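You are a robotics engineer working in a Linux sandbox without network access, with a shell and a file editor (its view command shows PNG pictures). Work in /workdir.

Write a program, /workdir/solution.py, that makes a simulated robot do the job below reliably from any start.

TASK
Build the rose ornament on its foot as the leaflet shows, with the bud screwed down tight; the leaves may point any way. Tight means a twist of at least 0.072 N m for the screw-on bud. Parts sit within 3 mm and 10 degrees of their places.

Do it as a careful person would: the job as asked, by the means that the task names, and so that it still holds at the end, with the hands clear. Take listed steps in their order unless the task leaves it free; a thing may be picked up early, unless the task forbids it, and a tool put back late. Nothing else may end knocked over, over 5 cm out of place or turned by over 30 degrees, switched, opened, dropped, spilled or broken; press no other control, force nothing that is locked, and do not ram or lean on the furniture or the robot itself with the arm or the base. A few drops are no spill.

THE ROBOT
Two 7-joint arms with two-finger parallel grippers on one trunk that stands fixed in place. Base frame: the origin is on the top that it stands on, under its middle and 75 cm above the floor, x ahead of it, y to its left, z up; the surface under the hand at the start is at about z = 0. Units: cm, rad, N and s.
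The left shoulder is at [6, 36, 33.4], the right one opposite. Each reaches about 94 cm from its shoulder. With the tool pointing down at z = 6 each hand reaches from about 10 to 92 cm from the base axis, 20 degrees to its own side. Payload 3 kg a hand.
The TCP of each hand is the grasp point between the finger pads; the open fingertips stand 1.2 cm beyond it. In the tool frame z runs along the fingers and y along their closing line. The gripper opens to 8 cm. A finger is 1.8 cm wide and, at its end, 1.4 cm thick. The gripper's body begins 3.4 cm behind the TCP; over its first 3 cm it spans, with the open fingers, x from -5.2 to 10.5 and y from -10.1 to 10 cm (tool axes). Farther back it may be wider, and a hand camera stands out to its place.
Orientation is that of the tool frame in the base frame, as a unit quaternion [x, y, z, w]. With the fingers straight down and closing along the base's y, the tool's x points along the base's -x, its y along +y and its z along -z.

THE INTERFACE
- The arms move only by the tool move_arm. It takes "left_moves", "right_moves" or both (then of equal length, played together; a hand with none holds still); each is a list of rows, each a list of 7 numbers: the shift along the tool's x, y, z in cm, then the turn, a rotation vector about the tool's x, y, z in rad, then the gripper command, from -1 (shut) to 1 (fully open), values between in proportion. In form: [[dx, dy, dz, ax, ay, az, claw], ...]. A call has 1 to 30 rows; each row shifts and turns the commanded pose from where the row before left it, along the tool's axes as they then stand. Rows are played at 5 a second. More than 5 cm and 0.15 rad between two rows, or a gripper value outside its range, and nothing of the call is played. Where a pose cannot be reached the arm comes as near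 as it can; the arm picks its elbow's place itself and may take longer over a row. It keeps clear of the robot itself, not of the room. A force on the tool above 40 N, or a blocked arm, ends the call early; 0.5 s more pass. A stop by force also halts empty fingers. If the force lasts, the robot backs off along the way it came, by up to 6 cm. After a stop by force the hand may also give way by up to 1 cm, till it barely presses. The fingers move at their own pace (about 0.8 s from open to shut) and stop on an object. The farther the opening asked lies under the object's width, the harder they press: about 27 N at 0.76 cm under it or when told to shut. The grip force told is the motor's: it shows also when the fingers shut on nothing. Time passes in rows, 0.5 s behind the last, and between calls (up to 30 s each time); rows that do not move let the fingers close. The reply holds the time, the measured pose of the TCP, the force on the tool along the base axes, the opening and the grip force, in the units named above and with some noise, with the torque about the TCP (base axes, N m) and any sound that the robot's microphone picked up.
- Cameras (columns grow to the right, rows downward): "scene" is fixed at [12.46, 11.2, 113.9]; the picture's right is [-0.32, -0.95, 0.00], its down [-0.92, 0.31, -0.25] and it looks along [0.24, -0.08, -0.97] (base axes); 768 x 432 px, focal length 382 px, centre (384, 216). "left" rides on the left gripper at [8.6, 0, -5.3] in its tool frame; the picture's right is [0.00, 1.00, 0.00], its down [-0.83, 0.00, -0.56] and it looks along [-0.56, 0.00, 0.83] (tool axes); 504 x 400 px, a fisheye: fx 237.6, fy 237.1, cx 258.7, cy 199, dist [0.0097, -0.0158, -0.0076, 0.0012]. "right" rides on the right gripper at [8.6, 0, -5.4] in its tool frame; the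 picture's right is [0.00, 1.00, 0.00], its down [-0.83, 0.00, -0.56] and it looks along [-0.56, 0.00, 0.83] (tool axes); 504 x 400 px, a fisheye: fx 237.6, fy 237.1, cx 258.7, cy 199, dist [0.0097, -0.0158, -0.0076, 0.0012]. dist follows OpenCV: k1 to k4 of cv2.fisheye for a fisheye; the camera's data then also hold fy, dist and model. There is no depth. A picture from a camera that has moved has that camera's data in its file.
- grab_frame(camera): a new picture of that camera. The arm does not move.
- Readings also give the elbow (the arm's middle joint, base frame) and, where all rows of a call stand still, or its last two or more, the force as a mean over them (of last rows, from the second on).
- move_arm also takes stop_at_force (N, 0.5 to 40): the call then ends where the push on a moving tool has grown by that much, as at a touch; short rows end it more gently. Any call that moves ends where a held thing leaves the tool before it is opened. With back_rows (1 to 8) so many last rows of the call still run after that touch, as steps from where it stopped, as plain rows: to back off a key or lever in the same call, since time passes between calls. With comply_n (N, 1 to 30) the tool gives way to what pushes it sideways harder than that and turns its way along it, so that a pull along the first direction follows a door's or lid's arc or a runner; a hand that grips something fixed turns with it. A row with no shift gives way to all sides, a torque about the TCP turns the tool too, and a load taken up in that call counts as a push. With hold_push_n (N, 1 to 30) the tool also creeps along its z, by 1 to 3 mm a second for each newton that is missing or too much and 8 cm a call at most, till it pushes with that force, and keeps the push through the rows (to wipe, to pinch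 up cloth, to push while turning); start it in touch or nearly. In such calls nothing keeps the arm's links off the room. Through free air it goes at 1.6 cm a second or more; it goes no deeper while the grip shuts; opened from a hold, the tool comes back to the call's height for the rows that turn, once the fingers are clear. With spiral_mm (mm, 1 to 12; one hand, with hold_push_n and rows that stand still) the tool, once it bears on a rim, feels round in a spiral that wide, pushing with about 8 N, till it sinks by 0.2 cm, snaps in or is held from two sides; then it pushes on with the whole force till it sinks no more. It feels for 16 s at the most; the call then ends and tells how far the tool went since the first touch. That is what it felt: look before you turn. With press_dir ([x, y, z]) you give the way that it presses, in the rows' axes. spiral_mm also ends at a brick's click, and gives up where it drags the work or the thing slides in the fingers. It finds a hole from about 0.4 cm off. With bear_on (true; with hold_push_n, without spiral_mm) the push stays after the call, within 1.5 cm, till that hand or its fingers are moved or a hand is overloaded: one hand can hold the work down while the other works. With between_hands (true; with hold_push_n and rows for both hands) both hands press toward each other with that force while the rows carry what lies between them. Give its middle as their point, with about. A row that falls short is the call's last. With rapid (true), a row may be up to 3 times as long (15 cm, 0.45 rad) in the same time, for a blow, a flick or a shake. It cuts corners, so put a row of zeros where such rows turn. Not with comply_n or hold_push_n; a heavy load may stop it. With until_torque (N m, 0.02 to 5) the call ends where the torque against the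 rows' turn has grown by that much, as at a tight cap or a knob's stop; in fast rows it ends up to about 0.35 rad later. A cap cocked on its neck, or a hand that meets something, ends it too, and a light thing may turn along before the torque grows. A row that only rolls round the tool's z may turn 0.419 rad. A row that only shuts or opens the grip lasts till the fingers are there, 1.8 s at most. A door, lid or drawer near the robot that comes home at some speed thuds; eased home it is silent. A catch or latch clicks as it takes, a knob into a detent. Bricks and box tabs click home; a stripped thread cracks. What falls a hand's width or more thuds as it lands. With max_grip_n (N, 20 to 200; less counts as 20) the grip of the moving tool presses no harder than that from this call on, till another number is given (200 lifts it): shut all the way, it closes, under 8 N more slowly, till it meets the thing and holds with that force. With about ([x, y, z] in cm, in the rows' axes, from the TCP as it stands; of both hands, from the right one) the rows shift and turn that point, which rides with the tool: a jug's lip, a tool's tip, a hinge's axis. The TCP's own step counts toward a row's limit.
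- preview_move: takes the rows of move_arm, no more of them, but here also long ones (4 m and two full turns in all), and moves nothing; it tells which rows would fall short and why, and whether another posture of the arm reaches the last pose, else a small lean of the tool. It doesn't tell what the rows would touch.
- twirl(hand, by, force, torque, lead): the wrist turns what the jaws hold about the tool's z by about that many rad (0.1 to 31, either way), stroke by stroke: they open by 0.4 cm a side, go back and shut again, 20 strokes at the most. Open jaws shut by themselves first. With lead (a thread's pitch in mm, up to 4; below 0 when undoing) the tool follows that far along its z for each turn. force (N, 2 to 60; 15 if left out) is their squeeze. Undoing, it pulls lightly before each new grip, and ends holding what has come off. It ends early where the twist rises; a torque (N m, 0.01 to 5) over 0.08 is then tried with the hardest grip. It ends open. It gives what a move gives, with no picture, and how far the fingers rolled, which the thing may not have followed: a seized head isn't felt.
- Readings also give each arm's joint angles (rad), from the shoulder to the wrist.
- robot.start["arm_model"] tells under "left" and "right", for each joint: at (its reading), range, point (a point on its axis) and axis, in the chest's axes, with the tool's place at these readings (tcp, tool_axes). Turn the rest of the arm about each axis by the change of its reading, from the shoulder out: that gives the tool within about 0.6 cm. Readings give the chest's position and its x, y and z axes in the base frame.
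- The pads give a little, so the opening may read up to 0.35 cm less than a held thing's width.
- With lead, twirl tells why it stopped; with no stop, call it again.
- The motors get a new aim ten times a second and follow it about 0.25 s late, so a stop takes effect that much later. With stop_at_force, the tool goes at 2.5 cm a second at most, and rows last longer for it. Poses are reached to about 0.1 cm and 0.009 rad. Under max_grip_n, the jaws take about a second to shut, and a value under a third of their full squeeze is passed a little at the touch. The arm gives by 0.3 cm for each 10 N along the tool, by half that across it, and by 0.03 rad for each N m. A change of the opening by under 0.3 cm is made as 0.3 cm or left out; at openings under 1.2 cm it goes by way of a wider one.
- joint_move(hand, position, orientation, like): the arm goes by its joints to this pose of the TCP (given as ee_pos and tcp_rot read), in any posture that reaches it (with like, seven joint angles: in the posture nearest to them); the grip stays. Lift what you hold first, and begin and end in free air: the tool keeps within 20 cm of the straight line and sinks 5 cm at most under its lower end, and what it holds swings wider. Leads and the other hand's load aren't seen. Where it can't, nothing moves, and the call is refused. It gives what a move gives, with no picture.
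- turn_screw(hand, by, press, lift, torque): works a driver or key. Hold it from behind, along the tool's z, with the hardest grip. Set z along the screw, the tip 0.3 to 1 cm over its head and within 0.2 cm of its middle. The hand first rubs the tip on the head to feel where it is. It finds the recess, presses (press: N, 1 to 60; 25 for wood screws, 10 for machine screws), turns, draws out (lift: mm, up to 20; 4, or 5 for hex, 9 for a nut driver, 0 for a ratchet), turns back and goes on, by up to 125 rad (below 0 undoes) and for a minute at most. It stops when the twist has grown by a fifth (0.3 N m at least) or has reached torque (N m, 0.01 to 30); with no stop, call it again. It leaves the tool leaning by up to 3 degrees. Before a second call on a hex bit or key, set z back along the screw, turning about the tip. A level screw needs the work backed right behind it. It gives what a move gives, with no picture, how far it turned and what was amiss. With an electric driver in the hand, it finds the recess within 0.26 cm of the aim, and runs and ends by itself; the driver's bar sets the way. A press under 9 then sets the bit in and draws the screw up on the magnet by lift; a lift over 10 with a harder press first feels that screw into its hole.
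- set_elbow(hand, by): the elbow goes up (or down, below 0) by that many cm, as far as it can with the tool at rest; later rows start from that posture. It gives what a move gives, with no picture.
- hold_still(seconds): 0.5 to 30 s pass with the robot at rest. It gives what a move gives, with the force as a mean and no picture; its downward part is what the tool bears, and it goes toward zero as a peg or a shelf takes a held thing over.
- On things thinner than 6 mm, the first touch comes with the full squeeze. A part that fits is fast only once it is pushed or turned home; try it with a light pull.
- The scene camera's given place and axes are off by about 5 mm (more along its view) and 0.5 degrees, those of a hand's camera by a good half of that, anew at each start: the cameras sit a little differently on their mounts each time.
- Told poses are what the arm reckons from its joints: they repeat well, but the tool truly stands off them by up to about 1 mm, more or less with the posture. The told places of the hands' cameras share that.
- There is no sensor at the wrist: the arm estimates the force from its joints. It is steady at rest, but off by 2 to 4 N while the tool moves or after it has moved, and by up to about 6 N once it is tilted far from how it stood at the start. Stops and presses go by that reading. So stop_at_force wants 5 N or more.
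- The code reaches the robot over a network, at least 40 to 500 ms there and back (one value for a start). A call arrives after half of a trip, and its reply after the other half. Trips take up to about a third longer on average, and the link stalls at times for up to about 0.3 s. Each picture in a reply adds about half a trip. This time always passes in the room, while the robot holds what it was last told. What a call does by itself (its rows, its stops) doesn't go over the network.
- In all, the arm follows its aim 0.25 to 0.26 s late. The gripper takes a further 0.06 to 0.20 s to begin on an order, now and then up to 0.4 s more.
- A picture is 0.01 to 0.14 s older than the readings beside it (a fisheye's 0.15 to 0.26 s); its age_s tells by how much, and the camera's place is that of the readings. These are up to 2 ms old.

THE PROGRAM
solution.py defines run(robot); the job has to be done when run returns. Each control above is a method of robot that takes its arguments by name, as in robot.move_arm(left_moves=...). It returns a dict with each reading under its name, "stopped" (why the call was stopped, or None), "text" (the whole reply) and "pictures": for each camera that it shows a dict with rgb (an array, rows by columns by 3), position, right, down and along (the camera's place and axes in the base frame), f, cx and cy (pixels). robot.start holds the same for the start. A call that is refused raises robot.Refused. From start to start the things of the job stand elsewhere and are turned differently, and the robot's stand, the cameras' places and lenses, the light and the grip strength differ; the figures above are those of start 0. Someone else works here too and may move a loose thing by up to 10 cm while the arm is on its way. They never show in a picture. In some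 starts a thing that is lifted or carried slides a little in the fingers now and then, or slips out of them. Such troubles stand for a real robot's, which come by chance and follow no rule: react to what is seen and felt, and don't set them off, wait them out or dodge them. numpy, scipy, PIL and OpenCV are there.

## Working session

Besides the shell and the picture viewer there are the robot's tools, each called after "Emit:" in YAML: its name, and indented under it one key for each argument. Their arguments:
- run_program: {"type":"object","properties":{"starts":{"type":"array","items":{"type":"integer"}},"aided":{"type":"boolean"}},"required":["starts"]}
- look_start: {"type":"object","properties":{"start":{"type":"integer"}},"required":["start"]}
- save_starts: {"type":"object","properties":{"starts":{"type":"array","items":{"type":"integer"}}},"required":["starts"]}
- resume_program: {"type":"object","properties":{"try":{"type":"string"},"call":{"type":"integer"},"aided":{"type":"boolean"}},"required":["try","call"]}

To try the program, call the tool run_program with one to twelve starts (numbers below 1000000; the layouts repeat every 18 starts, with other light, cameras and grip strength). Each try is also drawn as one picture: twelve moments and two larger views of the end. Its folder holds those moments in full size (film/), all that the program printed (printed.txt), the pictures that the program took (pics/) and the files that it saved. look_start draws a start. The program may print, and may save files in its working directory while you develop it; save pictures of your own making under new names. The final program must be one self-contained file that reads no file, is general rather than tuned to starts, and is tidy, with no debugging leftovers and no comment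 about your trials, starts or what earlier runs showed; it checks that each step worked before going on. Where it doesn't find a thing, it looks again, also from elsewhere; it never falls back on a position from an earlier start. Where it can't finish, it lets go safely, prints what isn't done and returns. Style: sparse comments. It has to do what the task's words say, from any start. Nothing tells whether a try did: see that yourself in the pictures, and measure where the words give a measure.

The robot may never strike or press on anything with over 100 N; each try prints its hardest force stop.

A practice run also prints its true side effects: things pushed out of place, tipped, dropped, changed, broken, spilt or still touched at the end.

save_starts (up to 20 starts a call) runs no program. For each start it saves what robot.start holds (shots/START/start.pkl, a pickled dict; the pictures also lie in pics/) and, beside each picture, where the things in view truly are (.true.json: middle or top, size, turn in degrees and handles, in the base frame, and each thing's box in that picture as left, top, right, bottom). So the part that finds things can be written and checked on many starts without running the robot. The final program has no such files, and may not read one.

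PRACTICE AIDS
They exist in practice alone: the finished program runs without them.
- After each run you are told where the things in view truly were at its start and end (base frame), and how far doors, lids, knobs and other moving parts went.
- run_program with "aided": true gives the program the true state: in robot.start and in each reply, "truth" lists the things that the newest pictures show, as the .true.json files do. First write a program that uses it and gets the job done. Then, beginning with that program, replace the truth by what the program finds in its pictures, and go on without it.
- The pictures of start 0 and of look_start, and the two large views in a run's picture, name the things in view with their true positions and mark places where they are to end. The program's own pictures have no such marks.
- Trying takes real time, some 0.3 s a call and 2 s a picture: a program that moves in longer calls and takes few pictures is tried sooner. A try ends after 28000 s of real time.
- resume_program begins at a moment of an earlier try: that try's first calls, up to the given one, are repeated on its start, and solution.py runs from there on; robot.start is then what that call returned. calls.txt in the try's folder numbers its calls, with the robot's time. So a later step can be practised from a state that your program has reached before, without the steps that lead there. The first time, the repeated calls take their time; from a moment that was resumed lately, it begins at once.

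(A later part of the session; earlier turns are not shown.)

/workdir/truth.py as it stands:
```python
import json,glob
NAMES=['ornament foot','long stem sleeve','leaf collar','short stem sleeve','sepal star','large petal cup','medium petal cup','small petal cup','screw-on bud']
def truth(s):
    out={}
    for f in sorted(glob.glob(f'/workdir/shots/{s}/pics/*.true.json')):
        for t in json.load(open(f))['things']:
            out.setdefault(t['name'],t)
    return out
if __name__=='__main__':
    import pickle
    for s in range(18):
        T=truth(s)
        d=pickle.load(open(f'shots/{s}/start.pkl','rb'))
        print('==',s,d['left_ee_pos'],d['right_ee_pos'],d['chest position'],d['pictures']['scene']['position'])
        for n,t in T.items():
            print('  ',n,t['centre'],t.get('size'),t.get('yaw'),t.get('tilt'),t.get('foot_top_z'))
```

View /workdir/m0.png

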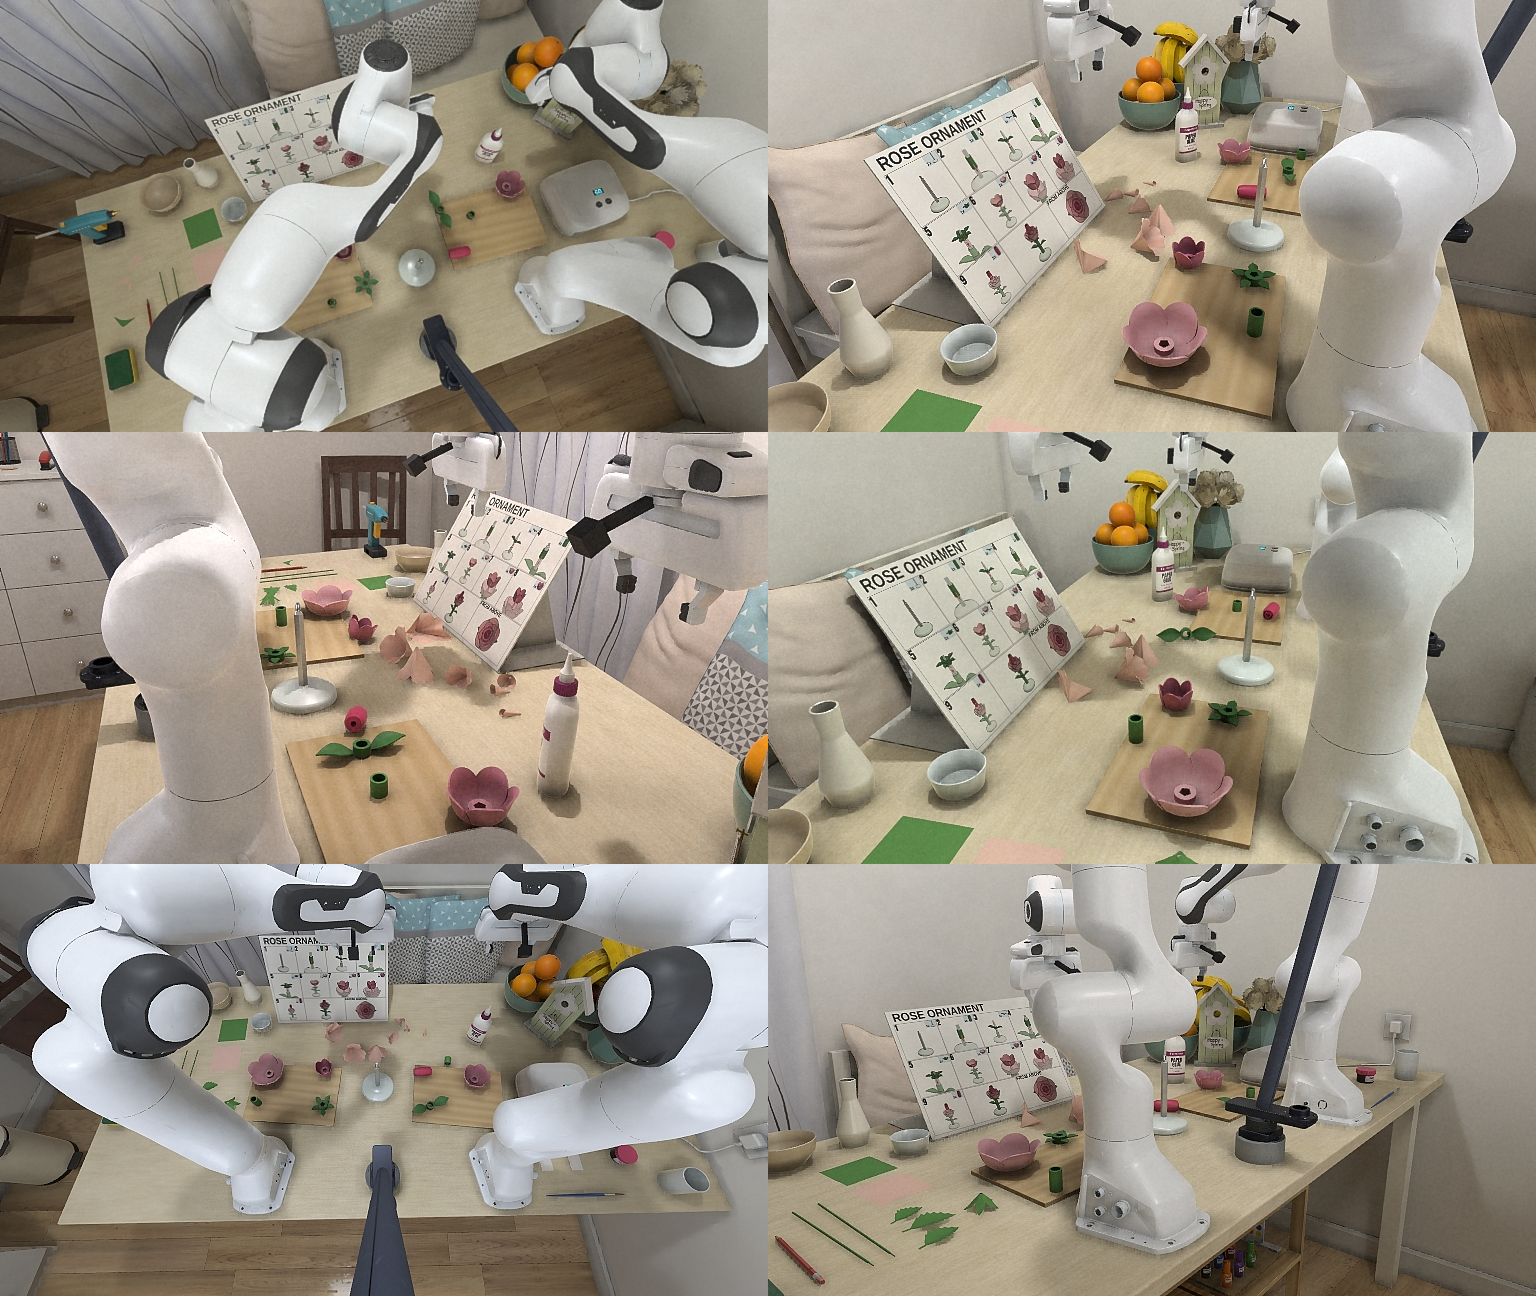

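```bash
cd /workdir; python3 -c "
from truth import *
for n in NAMES+['leaflet']:
    print(n)
    for s in range(18):
        t=truth(s).get(n)
        if t: print('  ',s,t['centre'],t['size'],t['yaw'],t['tilt'],t['foot_top_z'], {k:v for k,v in t.items() if k not in ('name','centre','size','yaw','tilt','foot_top_z','box')} or '')
        else: print('  ',s,None)
" | awk 'BEGIN{p=1} /leaflet/{p=0} p' | sed 's/\[11.2, 11.2, 17.5\] //; s/\[2.3, 2.2, 4.0\] //;s/\[13.6, 3.2, 2.0\] //;s/\[2.3, 2.2, 2.5\] //;s/\[7.6, 7.3, 1.6\] //;s/\[11.6, 11.7, 4.6\] //;s/\[8.6, 8.7, 4.4\] //;s/\[5.8, 5.9, 4.1\] //;s/\[3.2, 3.2, 6.2\] //' | sed 's/\[0.9, [0-9.]*\]$//'; grep == truths.txt; grep -v == truths.txt | cut -d[ -f1 | sort | uniq -c
```

```text
ornament foot
   0 [21.7, -1.9, 8.7] 71.0 0 [0.0, 17.5] 
   1 [23.7, -1.8, 8.7] -3.0 0 [0.0, 17.5] 
   2 [21.6, 0.0, 8.7] -44.0 0 [0.0, 17.5] 
   3 [21.9, 1.0, 8.7] -95.0 0 [0.0, 17.5] 
   4 [29.3, 1.2, 8.7] -164.0 0 [0.0, 17.5] 
   5 [25.4, -0.6, 8.7] 10.0 0 [0.0, 17.5] 
   6 [22.9, -4.5, 8.7] 70.0 0 [0.0, 17.5] 
   7 [29.2, -0.4, 8.7] -89.0 0 [0.0, 17.5] 
   8 [30.4, -2.3, 8.7] 43.0 0 [0.0, 17.5] 
   9 [28.2, 2.9, 8.7] -162.0 0 [0.0, 17.5] 
   10 [25.5, -4.0, 8.7] 10.0 0 [0.0, 17.5] 
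   11 [26.9, -3.4, 8.7] -119.0 0 [0.0, 17.5] 
   12 [25.2, -0.5, 8.7] 142.0 0 [0.0, 17.5] 
   13 [29.5, 2.2, 8.7] -112.0 0 [0.0, 17.5] 
   14 [26.7, -1.2, 8.7] 122.0 0 [0.0, 17.5] 
   15 [28.4, -4.8, 8.7] -104.0 0 [0.0, 17.5] 
   16 [21.4, -1.8, 8.7] -160.0 0 [0.0, 17.5] 
   17 [30.0, -2.6, 8.7] -144.0 0 [0.0, 17.5] 
long stem sleeve
   0 [20.0, 24.7, 2.9] -90.0 0 [0.9, 4.9] 
   1 [19.1, 26.2, 2.9] -174.0 0 [0.9, 4.9] 
   2 [23.8, 32.7, 2.9] 138.0 0 [0.9, 4.9] 
   3 [35.6, 28.8, 2.9] 136.0 0 [0.9, 4.9] 
   4 [24.0, 40.9, 2.9] 23.0 0 [0.9, 4.9] 
   5 [18.1, 38.9, 2.9] -67.0 0 [0.9, 4.9] 
   6 [23.5, 25.3, 2.9] 69.0 0 [0.9, 4.9] 
   7 [19.1, 36.6, 2.9] 30.0 0 [0.9, 4.9] 
   8 [22.9, 38.0, 2.9] 131.0 0 [0.9, 4.9] 
   9 [19.8, 23.0, 2.9] -85.0 0 [0.9, 4.9] 
   10 [37.0, 37.3, 2.9] -107.0 0 [0.9, 4.9] 
   11 [28.6, 14.6, 2.9] 149.0 0 [0.9, 4.9] 
   12 [33.3, 27.1, 2.9] -162.0 0 [0.9, 4.9] 
   13 [34.1, 29.1, 2.9] -64.0 0 [0.9, 4.9] 
   14 [21.0, 26.1, 2.9] -91.0 0 [0.9, 4.9] 
   15 [37.1, 24.0, 2.9] 139.0 0 [0.9, 4.9] 
   16 [19.7, 22.1, 2.9] -93.0 0 [0.9, 4.9] 
   17 [18.7, 39.2, 2.9] 140.0 0 [0.9, 4.9] 
leaf collar
   0 [35.8, -14.5, 1.9] 8.0 0 [0.9, 2.9] 
   1 [21.0, -31.9, 1.9] -81.0 0 [0.9, 2.9] 
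   2 [25.6, -20.4, 1.9] 2.0 0 [0.9, 2.9] 
   3 [36.4, -11.0, 1.4] 20.0 79 [-0.3, 3.2] 
   4 [21.9, -16.0, 1.9] 110.0 0 [0.9, 2.9] 
   5 [18.0, -22.2, 1.9] 8.0 0 [0.9, 2.9] 
   6 [20.9, -27.9, 1.9] 111.0 0 [0.9, 2.9] 
   7 [21.9, -13.9, 1.9] -51.0 0 [0.9, 2.9] 
   8 [26.2, -15.4, 1.9] 18.0 0 [0.9, 2.9] 
   9 [22.1, -13.5, 1.9] 90.0 0 [0.9, 2.9] 
   10 [19.9, -14.6, 1.9] 7.0 0 [0.9, 2.9] 
   11 [23.2, -18.5, 1.9] 166.0 0 [0.9, 2.9] 
   12 [18.2, -16.3, 1.9] -36.0 0 [0.9, 2.9] 
   13 [20.9, -26.7, 1.9] 0.0 0 [0.9, 2.9] 
   14 [21.7, -16.3, 1.9] -142.0 0 [0.9, 2.9] 
   15 [19.6, -22.8, 1.9] -86.0 0 [0.9, 2.9] 
   16 [29.7, -19.4, 1.9] 5.0 0 [0.9, 2.9] 
   17 [22.2, -22.3, 1.9] -95.0 0 [0.9, 2.9] 
short stem sleeve
   0 [31.1, -22.7, 2.2] -177.0 0 [0.9, 3.4] 
   1 [18.9, -43.3, 2.2] -10.0 0 [0.9, 3.4] 
   2 [25.1, -29.6, 2.2] -90.0 0 [0.9, 3.4] 
   3 [27.4, -29.4, 2.2] -84.0 0 [0.9, 3.4] 
   4 [39.1, -23.8, 1.1] 81.0 90 [-0.5, 2.7] 
   5 [21.4, -33.1, 2.2] 31.0 0 [0.9, 3.4] 
   6 [36.0, -16.9, 2.2] -137.0 0 [0.9, 3.4] 
   7 [39.7, -28.2, 1.1] -85.0 90 [0.0, 2.2] 
   8 [20.0, -25.7, 2.2] 38.0 0 [0.9, 3.4] 
   9 [35.7, -25.5, 2.2] -32.0 0 [0.9, 3.4] 
   10 [32.9, -14.1, 2.2] 95.0 0 [0.9, 3.4] 
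   11 [18.9, -28.5, 2.2] -136.0 0 [0.9, 3.4] 
   12 [28.1, -14.6, 2.2] 24.0 0 [0.9, 3.4] 
   13 [22.6, -42.9, 2.2] -35.0 0 [0.9, 3.4] 
   14 [30.8, -13.8, 2.2] 153.0 0 [0.9, 3.4] 
   15 [23.8, -40.6, 2.2] 17.0 0 [0.9, 3.4] 
   16 [28.8, -28.9, 2.2] -55.0 0 [0.9, 3.4] 
   17 [32.4, -11.5, 1.1] 4.0 90 [-0.5, 2.7] 
sepal star
   0 [22.1, 13.6, 1.7] -12.0 0 [0.9, 2.5] 
   1 [21.1, 13.6, 1.7] -59.0 0 [0.9, 2.5] 
   2 [19.8, 15.6, 1.7] 131.0 0 [0.9, 2.5] 
   3 [22.5, 18.9, 1.7] -80.0 0 [0.9, 2.5] 
   4 [22.4, 19.2, 1.7] -85.0 0 [0.9, 2.5] 
   5 [35.5, 22.8, 1.7] 108.0 0 [0.9, 2.5] 
   6 [18.8, 15.1, 1.7] -42.0 0 [0.9, 2.5] 
   7 [24.4, 15.3, 1.7] 7.0 0 [0.9, 2.5] 
   8 [20.7, 20.7, 1.7] -99.0 0 [0.9, 2.5] 
   9 [22.0, 16.3, 1.7] -75.0 0 [0.9, 2.5] 
   10 None
   11 [21.0, 13.0, 1.6] -175.0 26 [-1.0, 4.1] 
   12 [18.0, 17.8, 1.7] -146.0 0 [0.9, 2.5] 
   13 None
   14 [22.5, 19.2, 1.7] -81.0 0 [0.9, 2.5] 
   15 [21.4, 23.3, 1.7] 173.0 0 [0.9, 2.5] 
   16 [19.3, 14.3, 1.7] 32.0 0 [0.9, 2.5] 
   17 [18.1, 15.1, 1.7] -26.0 0 [0.9, 2.5] 
large petal cup
   0 [35.8, 38.7, 3.2] -127.0 0 [0.9, 5.5] 
   1 [30.9, 34.0, 3.2] -125.0 0 [0.9, 5.5] 
   2 [35.2, 37.0, 3.2] -22.0 0 [0.9, 5.5] 
   3 [25.5, 39.5, 3.2] 7.0 0 [0.9, 5.5] 
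   4 [34.8, 38.4, 3.2] -154.0 0 [0.9, 5.5] 
   5 [32.9, 37.7, 3.2] -71.0 0 [0.9, 5.5] 
   6 [22.5, 42.0, 3.2] -46.0 0 [0.9, 5.5] 
   7 [35.0, 36.9, 3.2] -170.0 0 [0.9, 5.5] 
   8 [34.4, 39.3, 3.2] -159.0 0 [0.9, 5.5] 
   9 [30.2, 37.6, 3.2] -68.0 0 [0.9, 5.5] 
   10 [25.2, 37.3, 3.2] -84.0 0 [0.9, 5.5] 
   11 [34.7, 31.3, 3.2] 119.0 0 [0.9, 5.5] 
   12 [37.3, 38.6, 2.7] 37.0 12 [-1.3, 6.7] 
   13 [32.7, 39.1, 3.2] 72.0 0 [0.9, 5.5] 
   14 [22.4, 36.3, 3.2] -92.0 0 [0.9, 5.5] 
   15 [25.1, 38.0, 3.2] -133.0 0 [0.9, 5.5] 
   16 [38.5, 31.7, 2.8] 142.0 15 [-1.6, 7.1] 
   17 [38.8, 37.5, 2.7] -88.0 17 [-1.2, 6.7] 
medium petal cup
   0 [35.7, -36.6, 3.1] -112.0 0 [0.9, 5.3] 
   1 [35.5, -36.1, 3.1] 170.0 0 [0.9, 5.3] 
   2 [35.4, -37.4, 3.1] -163.0 0 [0.9, 5.3] 
   3 [38.6, -29.1, 2.6] 86.0 18 [-1.0, 6.2] 
   4 [31.2, -31.8, 3.1] -162.0 0 [0.9, 5.3] 
   5 [34.9, -33.2, 3.1] -147.0 0 [0.9, 5.3] 
   6 [38.7, -36.5, 2.6] -21.0 16 [-1.0, 6.2] 
   7 [24.1, -37.9, 3.1] -17.0 0 [0.9, 5.3] 
   8 [34.8, -36.9, 3.1] -138.0 0 [0.9, 5.3] 
   9 [33.8, -38.7, 3.1] -81.0 0 [0.9, 5.3] 
   10 [34.0, -31.9, 3.1] -142.0 0 [0.9, 5.3] 
   11 [38.3, -28.0, 2.7] 176.0 20 [-1.0, 6.3] 
   12 [31.9, -35.6, 3.1] -177.0 0 [0.9, 5.3] 
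   13 [25.2, -14.4, 3.1] -79.0 0 [0.9, 5.3] 
   14 [25.7, -32.9, 3.1] -160.0 0 [0.9, 5.3] 
   15 [30.5, -29.9, 3.1] -16.0 0 [0.9, 5.3] 
   16 [34.8, -37.8, 3.1] 122.0 0 [0.9, 5.3] 
   17 [34.1, -36.5, 3.1] -65.0 0 [0.9, 5.3] 
small petal cup
   0 [33.4, 17.1, 2.9] -123.0 0 [0.9, 5.0] 
   1 [33.4, 12.5, 2.9] 130.0 0 [0.9, 5.0] 
   2 [38.3, 20.7, 2.4] -105.0 24 [-0.8, 5.7] 
   3 [31.9, 17.8, 2.9] 67.0 0 [0.9, 5.0] 
   4 [35.5, 19.4, 2.9] 116.0 0 [0.9, 5.0] 
   5 [35.1, 11.9, 2.4] 101.0 23 [-0.8, 5.6] 
   6 [30.0, 13.4, 2.9] 70.0 0 [0.9, 5.0] 
   7 [21.4, 28.3, 2.9] 150.0 0 [0.9, 5.0] 
   8 [32.6, 14.9, 2.5] -2.0 25 [-0.6, 5.6] 
   9 [30.5, 24.6, 2.9] 2.0 0 [0.9, 5.0] 
   10 [31.3, 12.3, 2.4] 72.0 19 [-0.7, 5.5] 
   11 [34.9, 11.5, 2.4] 75.0 22 [-0.8, 5.7] 
   12 [28.4, 19.2, 2.9] -172.0 0 [0.9, 5.0] 
   13 [35.7, 18.9, 2.9] -68.0 0 [0.9, 5.0] 
   14 [37.2, 19.5, 2.9] -128.0 0 [0.9, 5.0] 
   15 [34.9, 16.0, 2.9] 62.0 0 [0.9, 5.0] 
   16 [31.4, 18.1, 2.9] -108.0 0 [0.9, 5.0] 
   17 [30.2, 16.8, 2.9] 174.0 0 [0.9, 5.0] 
screw-on bud
   0 [21.5, -15.1, 2.5] 1.0 89 [0.6, 4.3] 
   1 [27.3, -16.6, 2.5] -75.0 89 [0.2, 4.8] 
   2 [27.2, -12.5, 2.0] 42.0 107 [-0.6, 4.6] 
   3 [19.0, -27.6, 2.5] -14.0 89 [0.4, 4.6] 
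   4 [34.1, -14.3, 2.5] 114.0 89 [0.8, 4.2] 
   5 [32.3, -10.4, 1.6] 126.0 89 [-0.7, 3.9] 
   6 [30.8, -25.7, 2.5] 106.0 89 [0.8, 4.1] 
   7 [45.9, -11.5, 1.6] -167.0 89 [-0.4, 3.6] 
   8 [33.4, -25.1, 2.5] -64.0 89 [0.8, 4.2] 
   9 [23.5, -27.6, 2.5] 15.0 89 [0.8, 4.2] 
   10 [23.9, -42.4, 2.5] 13.0 87 [0.4, 4.6] 
   11 [39.5, -17.6, 1.5] -14.0 89 [-0.5, 3.6] 
   12 [22.0, -37.5, 2.5] 50.0 89 [0.8, 4.2] 
   13 [44.3, -15.1, 1.6] -169.0 89 [-0.5, 3.6] 
   14 [35.7, -30.9, 2.5] 122.0 89 [0.2, 4.8] 
   15 [37.7, -37.9, 1.8] 67.0 100 [-0.7, 4.3] 
   16 [31.0, -2.0, 1.6] 73.0 89 [-0.6, 3.8] 
   17 [23.9, -37.3, 2.5] 179.0 89 [0.8, 4.2] 
== 0 [48.48, -1.45, 35.75] [45.24, -42.91, 36.13] [0.01, 0.02, 33.39] [ 12.46  11.2  113.9 ]
== 1 [59.04, -2.42, 30.28] [35.07, -47.93, 26.38] [-0.0, -0.0, 33.41] [14.89 82.92 53.59]
== 2 [51.56, 2.34, 30.75] [49.73, -44.49, 30.06] [-0.02, -0.0, 33.38] [  5.35 -89.03  50.2 ]
== 3 [57.88, 5.56, 33.97] [42.9, -39.6, 29.59] [-0.01, 0.0, 33.39] [16.52 89.29 47.86]
== 4 [55.62, 6.05, 34.49] [56.38, -35.55, 33.91] [-0.01, -0.01, 33.4] [-9.75e+00 -8.00e-02  8.88e+01]
== 5 [55.62, 6.38, 27.35] [49.26, -43.84, 29.91] [-0.0, -0.01, 33.4] [-54.46 101.82  46.72]
== 6 [58.31, -1.32, 32.83] [47.08, -50.04, 28.65] [-0.01, -0.02, 33.41] [ -4.44 -10.07 113.8 ]
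== 7 [68.31, 2.36, 26.82] [49.98, -45.92, 27.79] [0.01, 0.01, 33.4] [ -0.33  -4.35 107.81]
== 8 [55.6, 6.49, 31.25] [37.86, -35.09, 32.71] [-0.01, 0.03, 33.38] [13.18 92.93 38.34]
== 9 [65.68, 3.05, 33.62] [40.35, -38.68, 32.49] [0.01, -0.0, 33.39] [ -4.49   2.31 104.12]
== 10 [59.48, -1.8, 29.39] [43.81, -48.85, 36.13] [-0.01, 0.02, 33.39] [-66.45 133.69  67.14]
== 11 [53.03, 5.47, 30.5] [41.06, -32.48, 30.16] [0.01, -0.0, 33.4] [  9.6  -77.84  53.51]
== 12 [56.96, -1.95, 27.17] [39.38, -45.12, 27.42] [-0.01, -0.02, 33.41] [13.45 91.85 37.22]
== 13 [65.85, 19.34, 31.43] [56.19, -34.91, 26.16] [-0.0, 0.0, 33.39] [  2.81 -81.47  52.5 ]
== 14 [58.19, -1.74, 32.13] [41.63, -37.71, 33.27] [0.02, 0.01, 33.41] [  0.75  -7.03 104.7 ]
== 15 [57.8, 1.13, 28.97] [40.65, -44.78, 34.97] [0.02, -0.02, 33.41] [  0.64 -23.76 107.41]
== 16 [57.91, -3.41, 33.58] [42.91, -34.7, 28.08] [-0.01, 0.02, 33.38] [14.13 87.52 43.66]
== 17 [58.79, -4.54, 28.21] [43.33, -51.3, 33.3] [-0.01, -0.01, 33.41] [ 9.99 89.5  40.04]
     16    bird house ornament 
      1    flattened three-petal cone 
     14    glue bottle 
     18    glue bottle collar 
     18    glue nozzle 
     18    large petal cup 
     18    leaf collar 
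     11    leaflet 
     18    long stem sleeve 
     18    medium petal cup 
      1    nail lamp 
      2    narrow three-petal cone 
      6    narrow two-petal cone 
      3    one-petal cone 
      8    orange 
     18    ornament foot 
     13    oval sign 
      1    parts board 
     18    screw-on bud 
     16    sepal star 
     18    short stem sleeve 
      1    sixty second key 
     18    small petal cup 
      2    thirty second key 
      2    wide three-petal cone 
      6    wide two-petal cone 
```

View /workdir/m1.png

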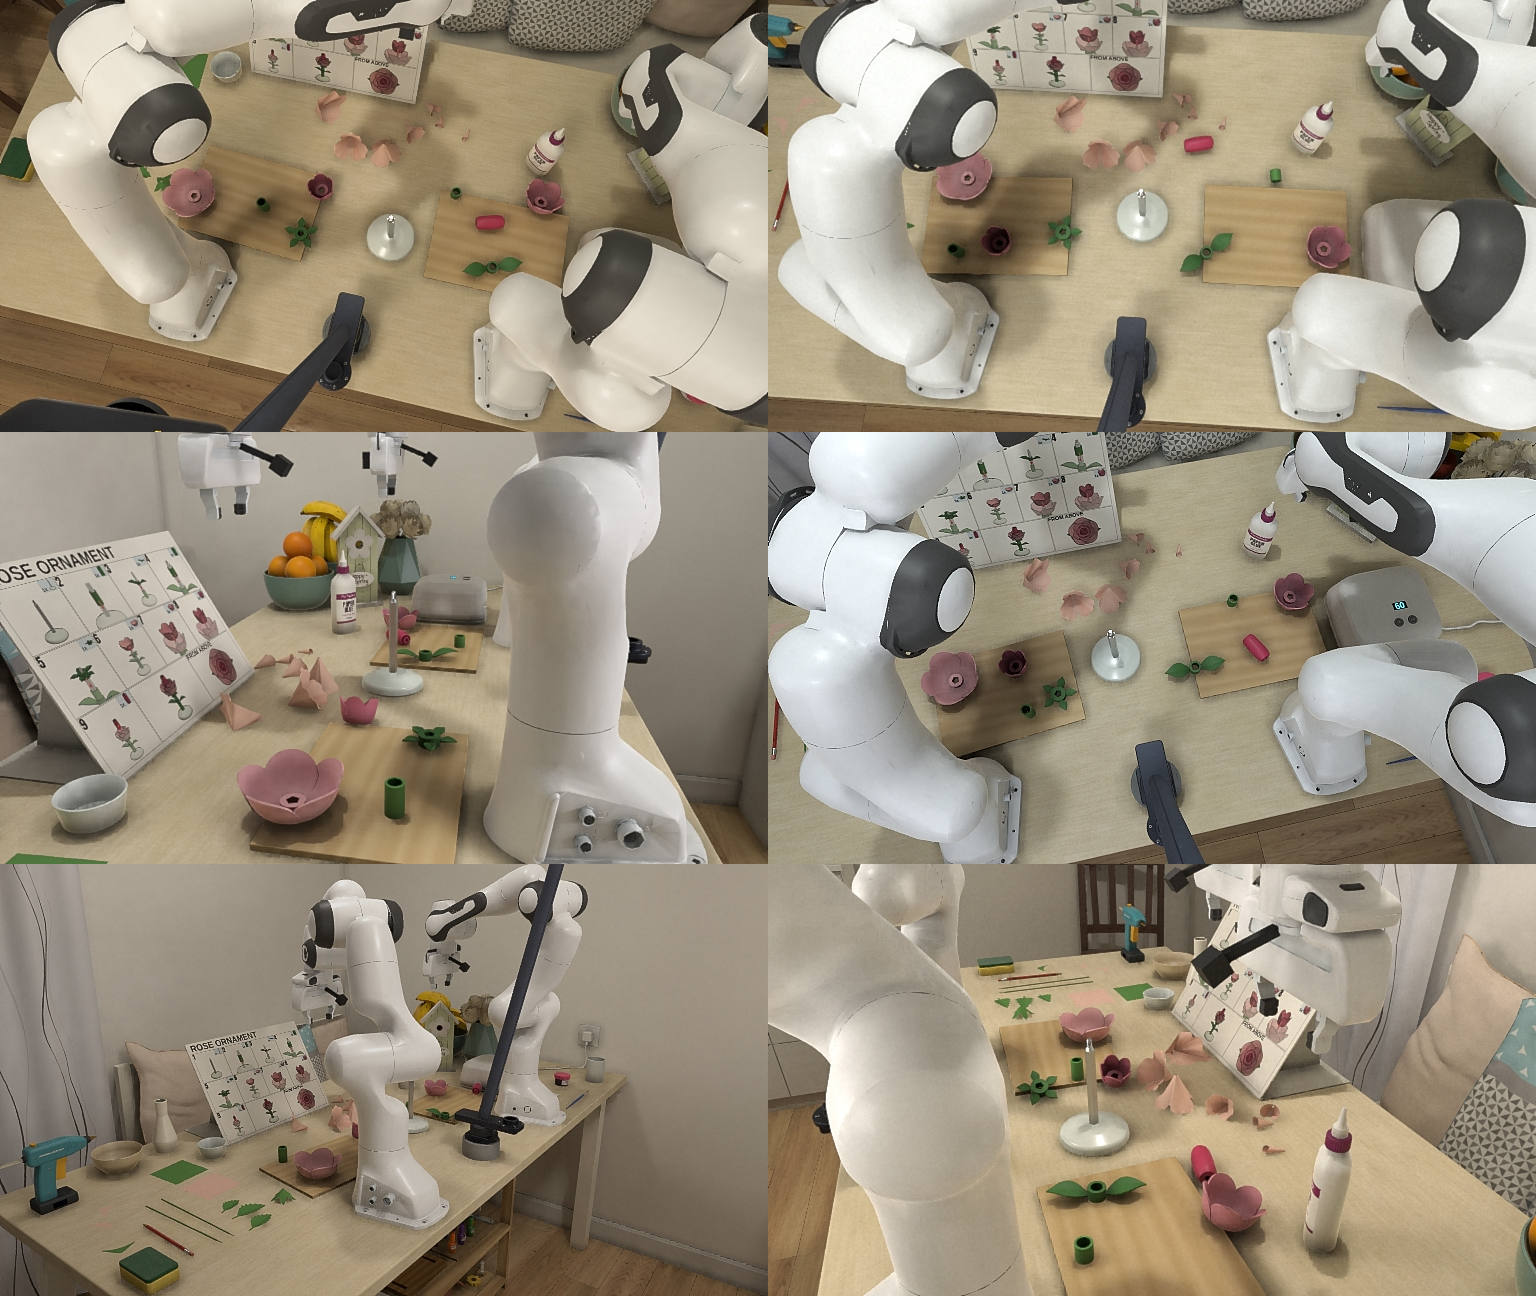

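View /workdir/m2.png

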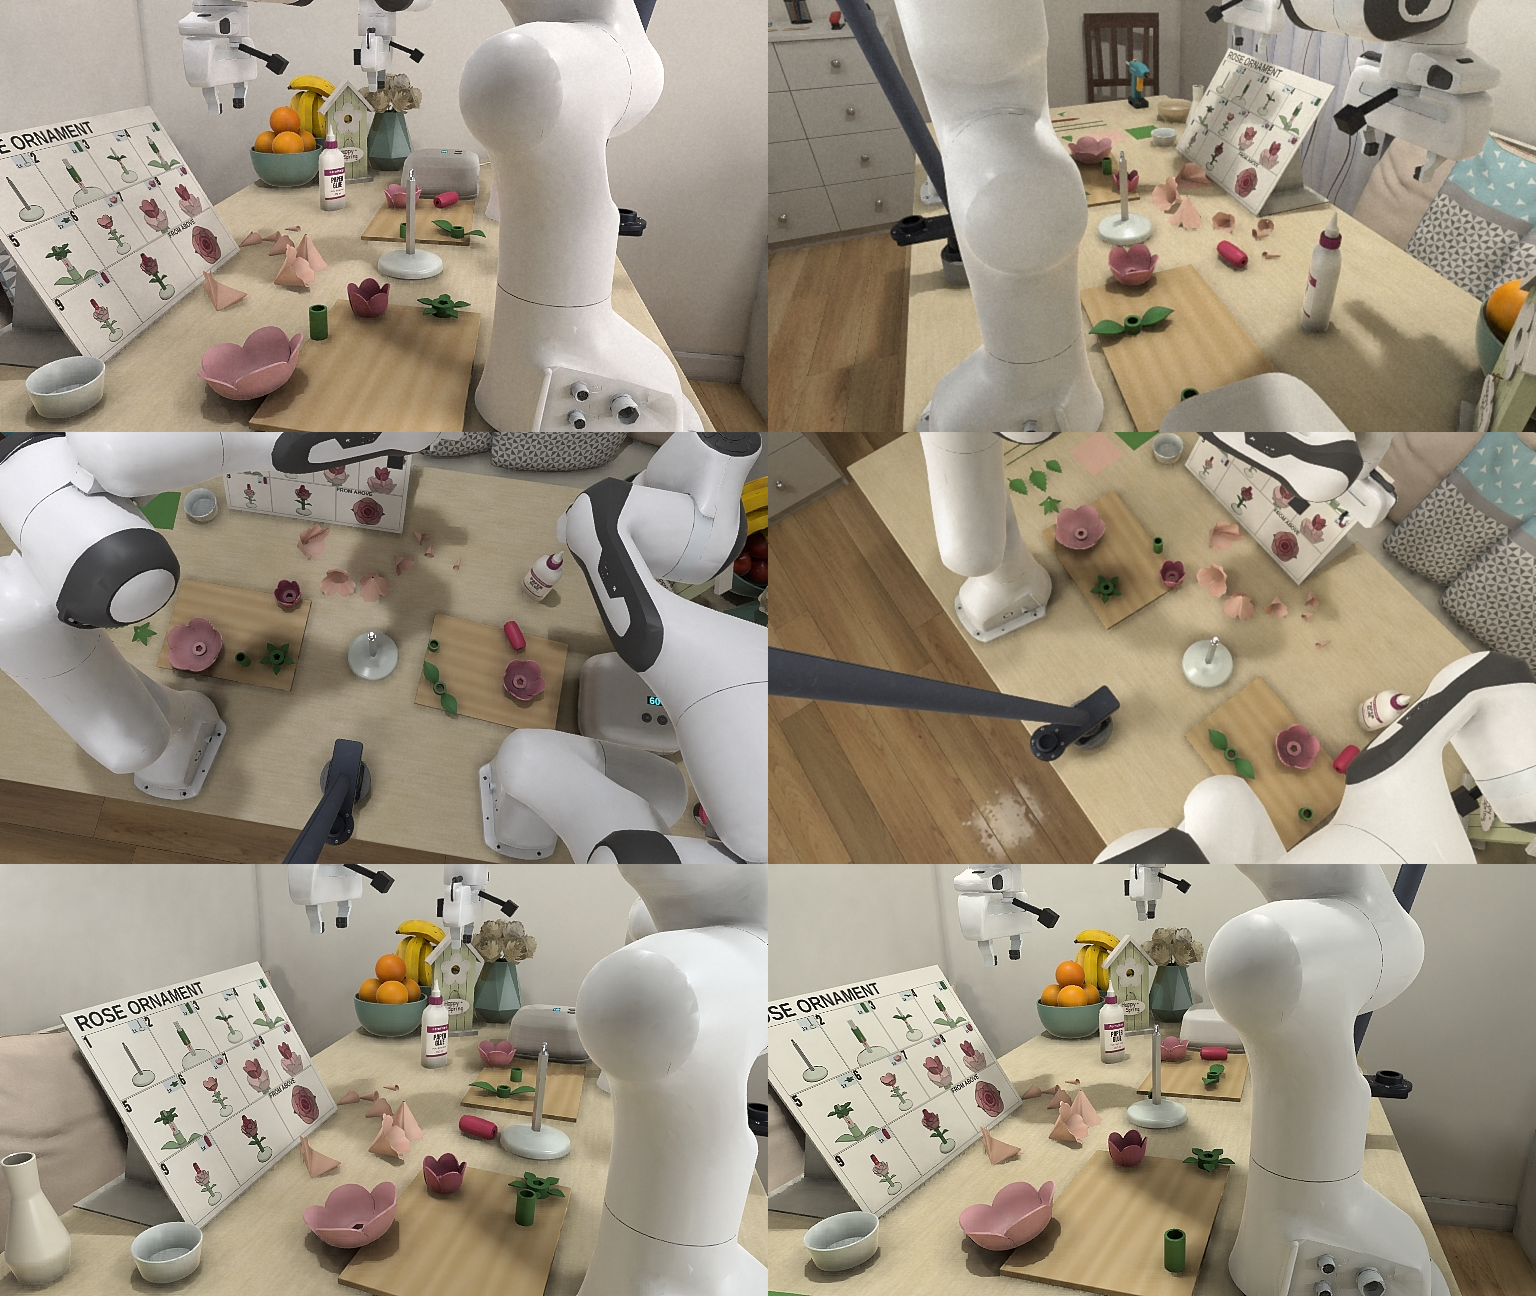

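```bash
cd /workdir; cat > base.py <<'E'
import math
import numpy as np
import cv2
from scipy.spatial.transform import Rotation as Rot

def down(yaw=0.0):
    return Rot.from_euler('z', yaw).as_matrix() @ np.diag([-1.0, 1.0, -1.0])

def rot(v):
    return Rot.from_rotvec(v).as_matrix()

def rotvec(R):
    return Rot.from_matrix(R).as_rotvec()

class Bot:
    def __init__(self, robot):
        self.robot = robot
        self.last = robot.start
        self.claw = {'left': 1.0, 'right': 1.0}
    def pose(self, hand):
        return np.array(self.last[hand + '_ee_pos'], float), Rot.from_quat(self.last[hand + '_tcp_rot']).as_matrix()
    def rows(self, hand, way, step=4.5, turn=0.14):
        p, R = self.pose(hand)
        rows = []
        for q, Q in way:
            q = np.array(q, float)
            w = rotvec(R.T @ Q)
            n = max(1, math.ceil(np.linalg.norm(q - p) / step), math.ceil(np.linalg.norm(w) / turn))
            d = (q - p) / n
            for _ in range(n):
                rows.append([*(R.T @ d), *(w / n), self.claw[hand]])
                R = R @ rot(w / n)
            p = q
        return [[float(v) for v in r] for r in rows]
    def play(self, hand, rows, **kw):
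        for i in range(0, len(rows), 30):
            self.last = self.robot.move_arm(**{hand + '_moves': rows[i:i + 30]}, **kw)
            if self.last['stopped']:
                print('STOP', self.last['stopped'])
                break
        return self.last
    def go(self, hand, p, R, step=4.5, **kw):
        r = self.play(hand, self.rows(hand, [(p, R)], step), **kw)
        q, Q = self.pose(hand)
        print(hand, 'go', np.round(p, 2), 'err', np.round(q - p, 2), np.round(rotvec(Q @ R.T), 3), 'q', r[hand + '_joint angles'], 't', r['clock'])
        return r
    def grip(self, hand, width, **kw):
        self.claw[hand] = float(np.clip(width / 4 - 1, -1, 1))
        return self.play(hand, [[0, 0, 0, 0, 0, 0, self.claw[hand]]], **kw)
    def snap(self, cam):
        r = self.robot.grab_frame(camera=cam)
        return r['pictures'][cam]

CAM_P = np.array([8.6, 0, -5.3])
CAM_ALONG = np.array([-0.5623, 0, 0.8269])
def look_pose(target, dist, yaw, pitch):
    """camera looks at target from dist; pitch: angle of view below horizontal"""
    R = Rot.from_euler('z', yaw).as_matrix() @ Rot.from_euler('y', pitch - math.radians(55.8)).as_matrix() @ np.diag([-1.0, 1.0, -1.0])
    cam = np.array(target, float) - dist * (R @ CAM_ALONG)
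    return cam - R @ CAM_P, R
E
cat base.py > solution.py; cat >> solution.py <<'E'

def run(robot):
    b = Bot(robot)
    print({k: v for k, v in robot.start.items() if k not in ('pictures', 'arm_model', 'text')})
    n = np.array([-0.81, 0, 0.59])
    for tgt, d in (([66.8, 18, 13.3], 33), ([69.5, 28, 17.5], 20), ([69.5, 8, 17.5], 20), ([63.5, 8, 9], 20), ([63.5, 28, 9], 20)):
        p, R = look_pose(tgt, d, 0, math.radians(40))
        r = b.go('left', p, R)
        print(r.keys(), r['pictures'].keys())
        print(r['text'])
        b.snap('left')
E
python3 -c "
from base import *
for tgt, d in (([66.8, 18, 13.3], 33), ([69.5, 28, 17.5], 20), ([69.5, 8, 17.5], 20), ([63.5, 8, 9], 20), ([63.5, 28, 9], 20)):
    p,R=look_pose(tgt,d,0,math.radians(40)); print(p,R@CAM_ALONG,R[:,2])
"
```

```text
[51.23343749 18.         31.74616566] [ 0.76620371  0.         -0.64255488] [ 0.27228025  0.         -0.96221799]
[63.89408577 28.         27.59295228] [ 0.76620371  0.         -0.64255488] [ 0.27228025  0.         -0.96221799]
[63.89408577  8.         27.59295228] [ 0.76620371  0.         -0.64255488] [ 0.27228025  0.         -0.96221799]
[57.89408577  8.         19.09295228] [ 0.76620371  0.         -0.64255488] [ 0.27228025  0.         -0.96221799]
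[57.89408577 28.         19.09295228] [ 0.76620371  0.         -0.64255488] [ 0.27228025  0.         -0.96221799]
```

Emit:
run_program:
  starts: [0]

```text
start 0: the program ran to its end; ended at 9 s after 10 calls; force stops 0; side effects: none; picture: runs/002_start0/film.png
truly, at the start (base frame, cm): ornament foot middle [21.7, -1.9, 8.7], turned 71.0 degrees; long stem sleeve middle [20.0, 24.7, 2.9], turned -90.0 degrees; leaf collar middle [35.8, -14.5, 1.9], turned 8.0 degrees; short stem sleeve middle [31.1, -22.7, 2.2], turned -177.0 degrees; sepal star middle [22.1, 13.6, 1.7], turned -12.0 degrees; large petal cup middle [35.8, 38.7, 3.2], turned -127.0 degrees; medium petal cup middle [35.7, -36.6, 3.1], turned -112.0 degrees; small petal cup middle [33.4, 17.1, 2.9], turned -123.0 degrees; screw-on bud middle [21.5, -15.1, 2.5], turned 1.0 degrees; glue nozzle middle [48.0, -34.5, 16.9], turned to 120.0 degrees (shut 0.0, open 120.0); glue bottle collar middle [48.0, -34.5, 15.0], turned -128.0 degrees; bird house ornament middle [50.9, -60.7, 13.8], turned -144.0 degrees; glue bottle middle [48.0, -34.5, 7.8], turned -128.0 degrees; oval sign middle [50.0, -59.5, 9.1], turned -144.0 degrees; orange middle [64.7, -52.6, 10.6], turned -41.0 degrees; orange middle [67.4, -59.1, 16.4], turned -90.0 degrees
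truly, at the end (base frame, cm): ornament foot middle [21.7, -1.9, 8.7], turned 71.0 degrees; long stem sleeve middle [20.0, 24.7, 2.9], turned -90.0 degrees; leaf collar middle [35.8, -14.5, 1.9], turned 8.0 degrees; short stem sleeve middle [31.1, -22.7, 2.2], turned -177.0 degrees; sepal star middle [22.1, 13.6, 1.7], turned -12.0 degrees; large petal cup middle [35.8, 38.7, 3.2], turned -127.0 degrees; medium petal cup middle [35.7, -36.6, 3.1], turned -112.0 degrees; small petal cup middle [33.4, 17.1, 2.9], turned -123.0 degrees; screw-on bud middle [21.5, -15.1, 2.5], turned 1.0 degrees; leaflet middle [66.8, 18.0, 13.3], turned -90.0 degrees; glue nozzle middle [48.0, -34.5, 16.9], turned to 120.0 degrees (shut 0.0, open 120.0); flattened three-petal cone middle [50.9, 18.6, 1.2], its own corners [[50.1, 20.8, 0.1], [47.4, 15.8, 0.0], [56.0, 14.2, 0.5], [50.5, 20.8, 0.3]], 62% lying open; glue bottle collar middle [48.0, -34.5, 15.0], turned -128.0 degrees; glue dish middle [56.0, 44.5, 1.8], turned -90.0 degrees; bud vase middle [69.0, 50.0, 7.0], turned -90.0 degrees; wide three-petal cone middle [43.2, 9.7, 1.8], its own corners [[39.7, 13.0, 1.6], [40.5, 5.7, 0.9], [42.3, 5.7, 3.0], [45.8, 10.3, 0.3]], 49% lying open
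truly, parts that move: glue nozzle turns from 0 (shut) to 120 (open) degrees: 120 at the start, 120 to 120 on the way, 120 at the end
t_ee_pos', 'left_tcp_rot', 'left_wrist_force', 'left_moment', 'left_grip_width', 'left_gripper_force', 'left_joint angles', 'left_elbow', 'right_ee_pos', 'right_tcp_rot', 'right_wrist_force', 'right_moment', 'right_grip_width', 'right_gripper_force', 'right_joint angles', 'right_elbow', "left joints allow a turn about the tool's z of", 'chest position', 'chest axes', 'pictures']) dict_keys([])
clock: 6.5
left_ee_pos: [57.86, 8.0, 19.07]
left_tcp_rot: [0.0, 0.99, -0.002, 0.139]
left_wrist_force: [-1.3, 1.3, 0.4]
left_moment: [0.04, -0.08, 0.06]
left_grip_width: 7.99
left_gripper_force: 0.1
left_joint angles: [0.595, 0.234, -0.096, 2.243, -0.258, 0.431, 0.728]
left_elbow: [19.1, 27.99, 62.19]
right_ee_pos: [45.24, -42.9, 36.11]
right_tcp_rot: [0.0, 1.0, 0.0, 0.0]
right_wrist_force: [-1.4, 0.3, 0.3]
right_moment: [-0.11, -0.17, 0.05]
right_grip_width: 7.99
right_gripper_force: 0.1
right_joint angles: [-0.182, -0.482, 0.007, 2.48, 0.003, 1.143, -0.178]
right_elbow: [-1.2, -34.6, 65.22]
left joints allow a turn about the tool's z of: [4.887, -2.269]
chest position: [0.01, 0.02, 33.39]
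chest axes: [[1.0, 0.0, 0.0], [0.0, 1.0, 0.0], [0.0, 0.0, 1.0]]
left go [57.89 28.   19.09] err [0.04 0.09 0.07] [ 0.001  0.003 -0.006] q [0.319, 0.075, -0.169, 2.485, -0.091, 0.314, 0.229] t 8.3
dict_keys(['stopped', 'text', 'clock', 'left_ee_pos', 'left_tcp_rot', 'left_wrist_force', 'left_moment', 'left_grip_width', 'left_gripper_force', 'left_joint angles', 'left_elbow', 'right_ee_pos', 'right_tcp_rot', 'right_wrist_force', 'right_moment', 'right_grip_width', 'right_gripper_force', 'right_joint angles', 'right_elbow', "left joints allow a turn about the tool's z of", 'chest position', 'chest axes', 'pictures']) dict_keys([])
clock: 8.3
left_ee_pos: [57.93, 28.09, 19.16]
left_tcp_rot: [0.003, 0.991, 0.0, 0.136]
left_wrist_force: [-1.8, -0.7, 0.6]
left_moment: [0.28, -0.37, 0.07]
left_grip_width: 7.99
left_gripper_force: 0.0
left_joint angles: [0.319, 0.075, -0.169, 2.485, -0.091, 0.314, 0.229]
left_elbow: [16.39, 34.0, 64.29]
right_ee_pos: [45.24, -42.9, 36.12]
right_tcp_rot: [0.0, 1.0, 0.0, 0.0]
right_wrist_force: [-0.5, -0.3, -0.7]
right_moment: [-0.03, -0.02, 0.06]
right_grip_width: 7.99
right_gripper_force: 0.0
right_joint angles: [-0.182, -0.482, 0.007, 2.48, 0.003, 1.143, -0.178]
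right_elbow: [-1.2, -34.6, 65.22]
left joints allow a turn about the tool's z of: [3.84, -1.92]
chest position: [0.01, 0.02, 33.39]
chest axes: [[1.0, 0.0, 0.0], [0.0, 1.0, 0.0], [0.0, 0.0, 1.0]]
```

```bash
cd /workdir; ls runs/002_start0 runs/002_start0/pics; cat runs/002_start0/calls.txt | cut -c1-200; python3 -c "
from PIL import Image
import glob
fs=sorted(glob.glob('runs/002_start0/pics/*left.png'))[-4:]
print(fs)
W=Image.new('RGB',(1008*2,800*2))
for i,(f,pos) in enumerate(zip(fs,[(0,0),(1,0),(1,1),(0,1)])):
    W.paste(Image.open(f).rotate(180).resize((1008,800),Image.LANCZOS),(pos[0]*1008,pos[1]*800))
W.save('m0.png')
"
```

```text
runs/002_start0:
calls.txt
film
film.png
pics
printed.txt
solution.py

runs/002_start0/pics:
000_left.json
000_left.png
000_right.json
000_right.png
000_scene.json
000_scene.png
002_left.json
002_left.png
004_left.json
004_left.png
007_left.json
007_left.png
009_left.json
009_left.png
011_left.json
011_left.png
1 1.6 s move_arm
2 1.7 s grab_frame
3 3.3 s move_arm
4 3.4 s grab_frame
5 5.1 s move_arm
6 5.2 s grab_frame
7 6.5 s move_arm
8 6.6 s grab_frame
9 8.3 s move_arm
10 8.4 s grab_frame
['runs/002_start0/pics/004_left.png', 'runs/002_start0/pics/007_left.png', 'runs/002_start0/pics/009_left.png', 'runs/002_start0/pics/011_left.png']
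```

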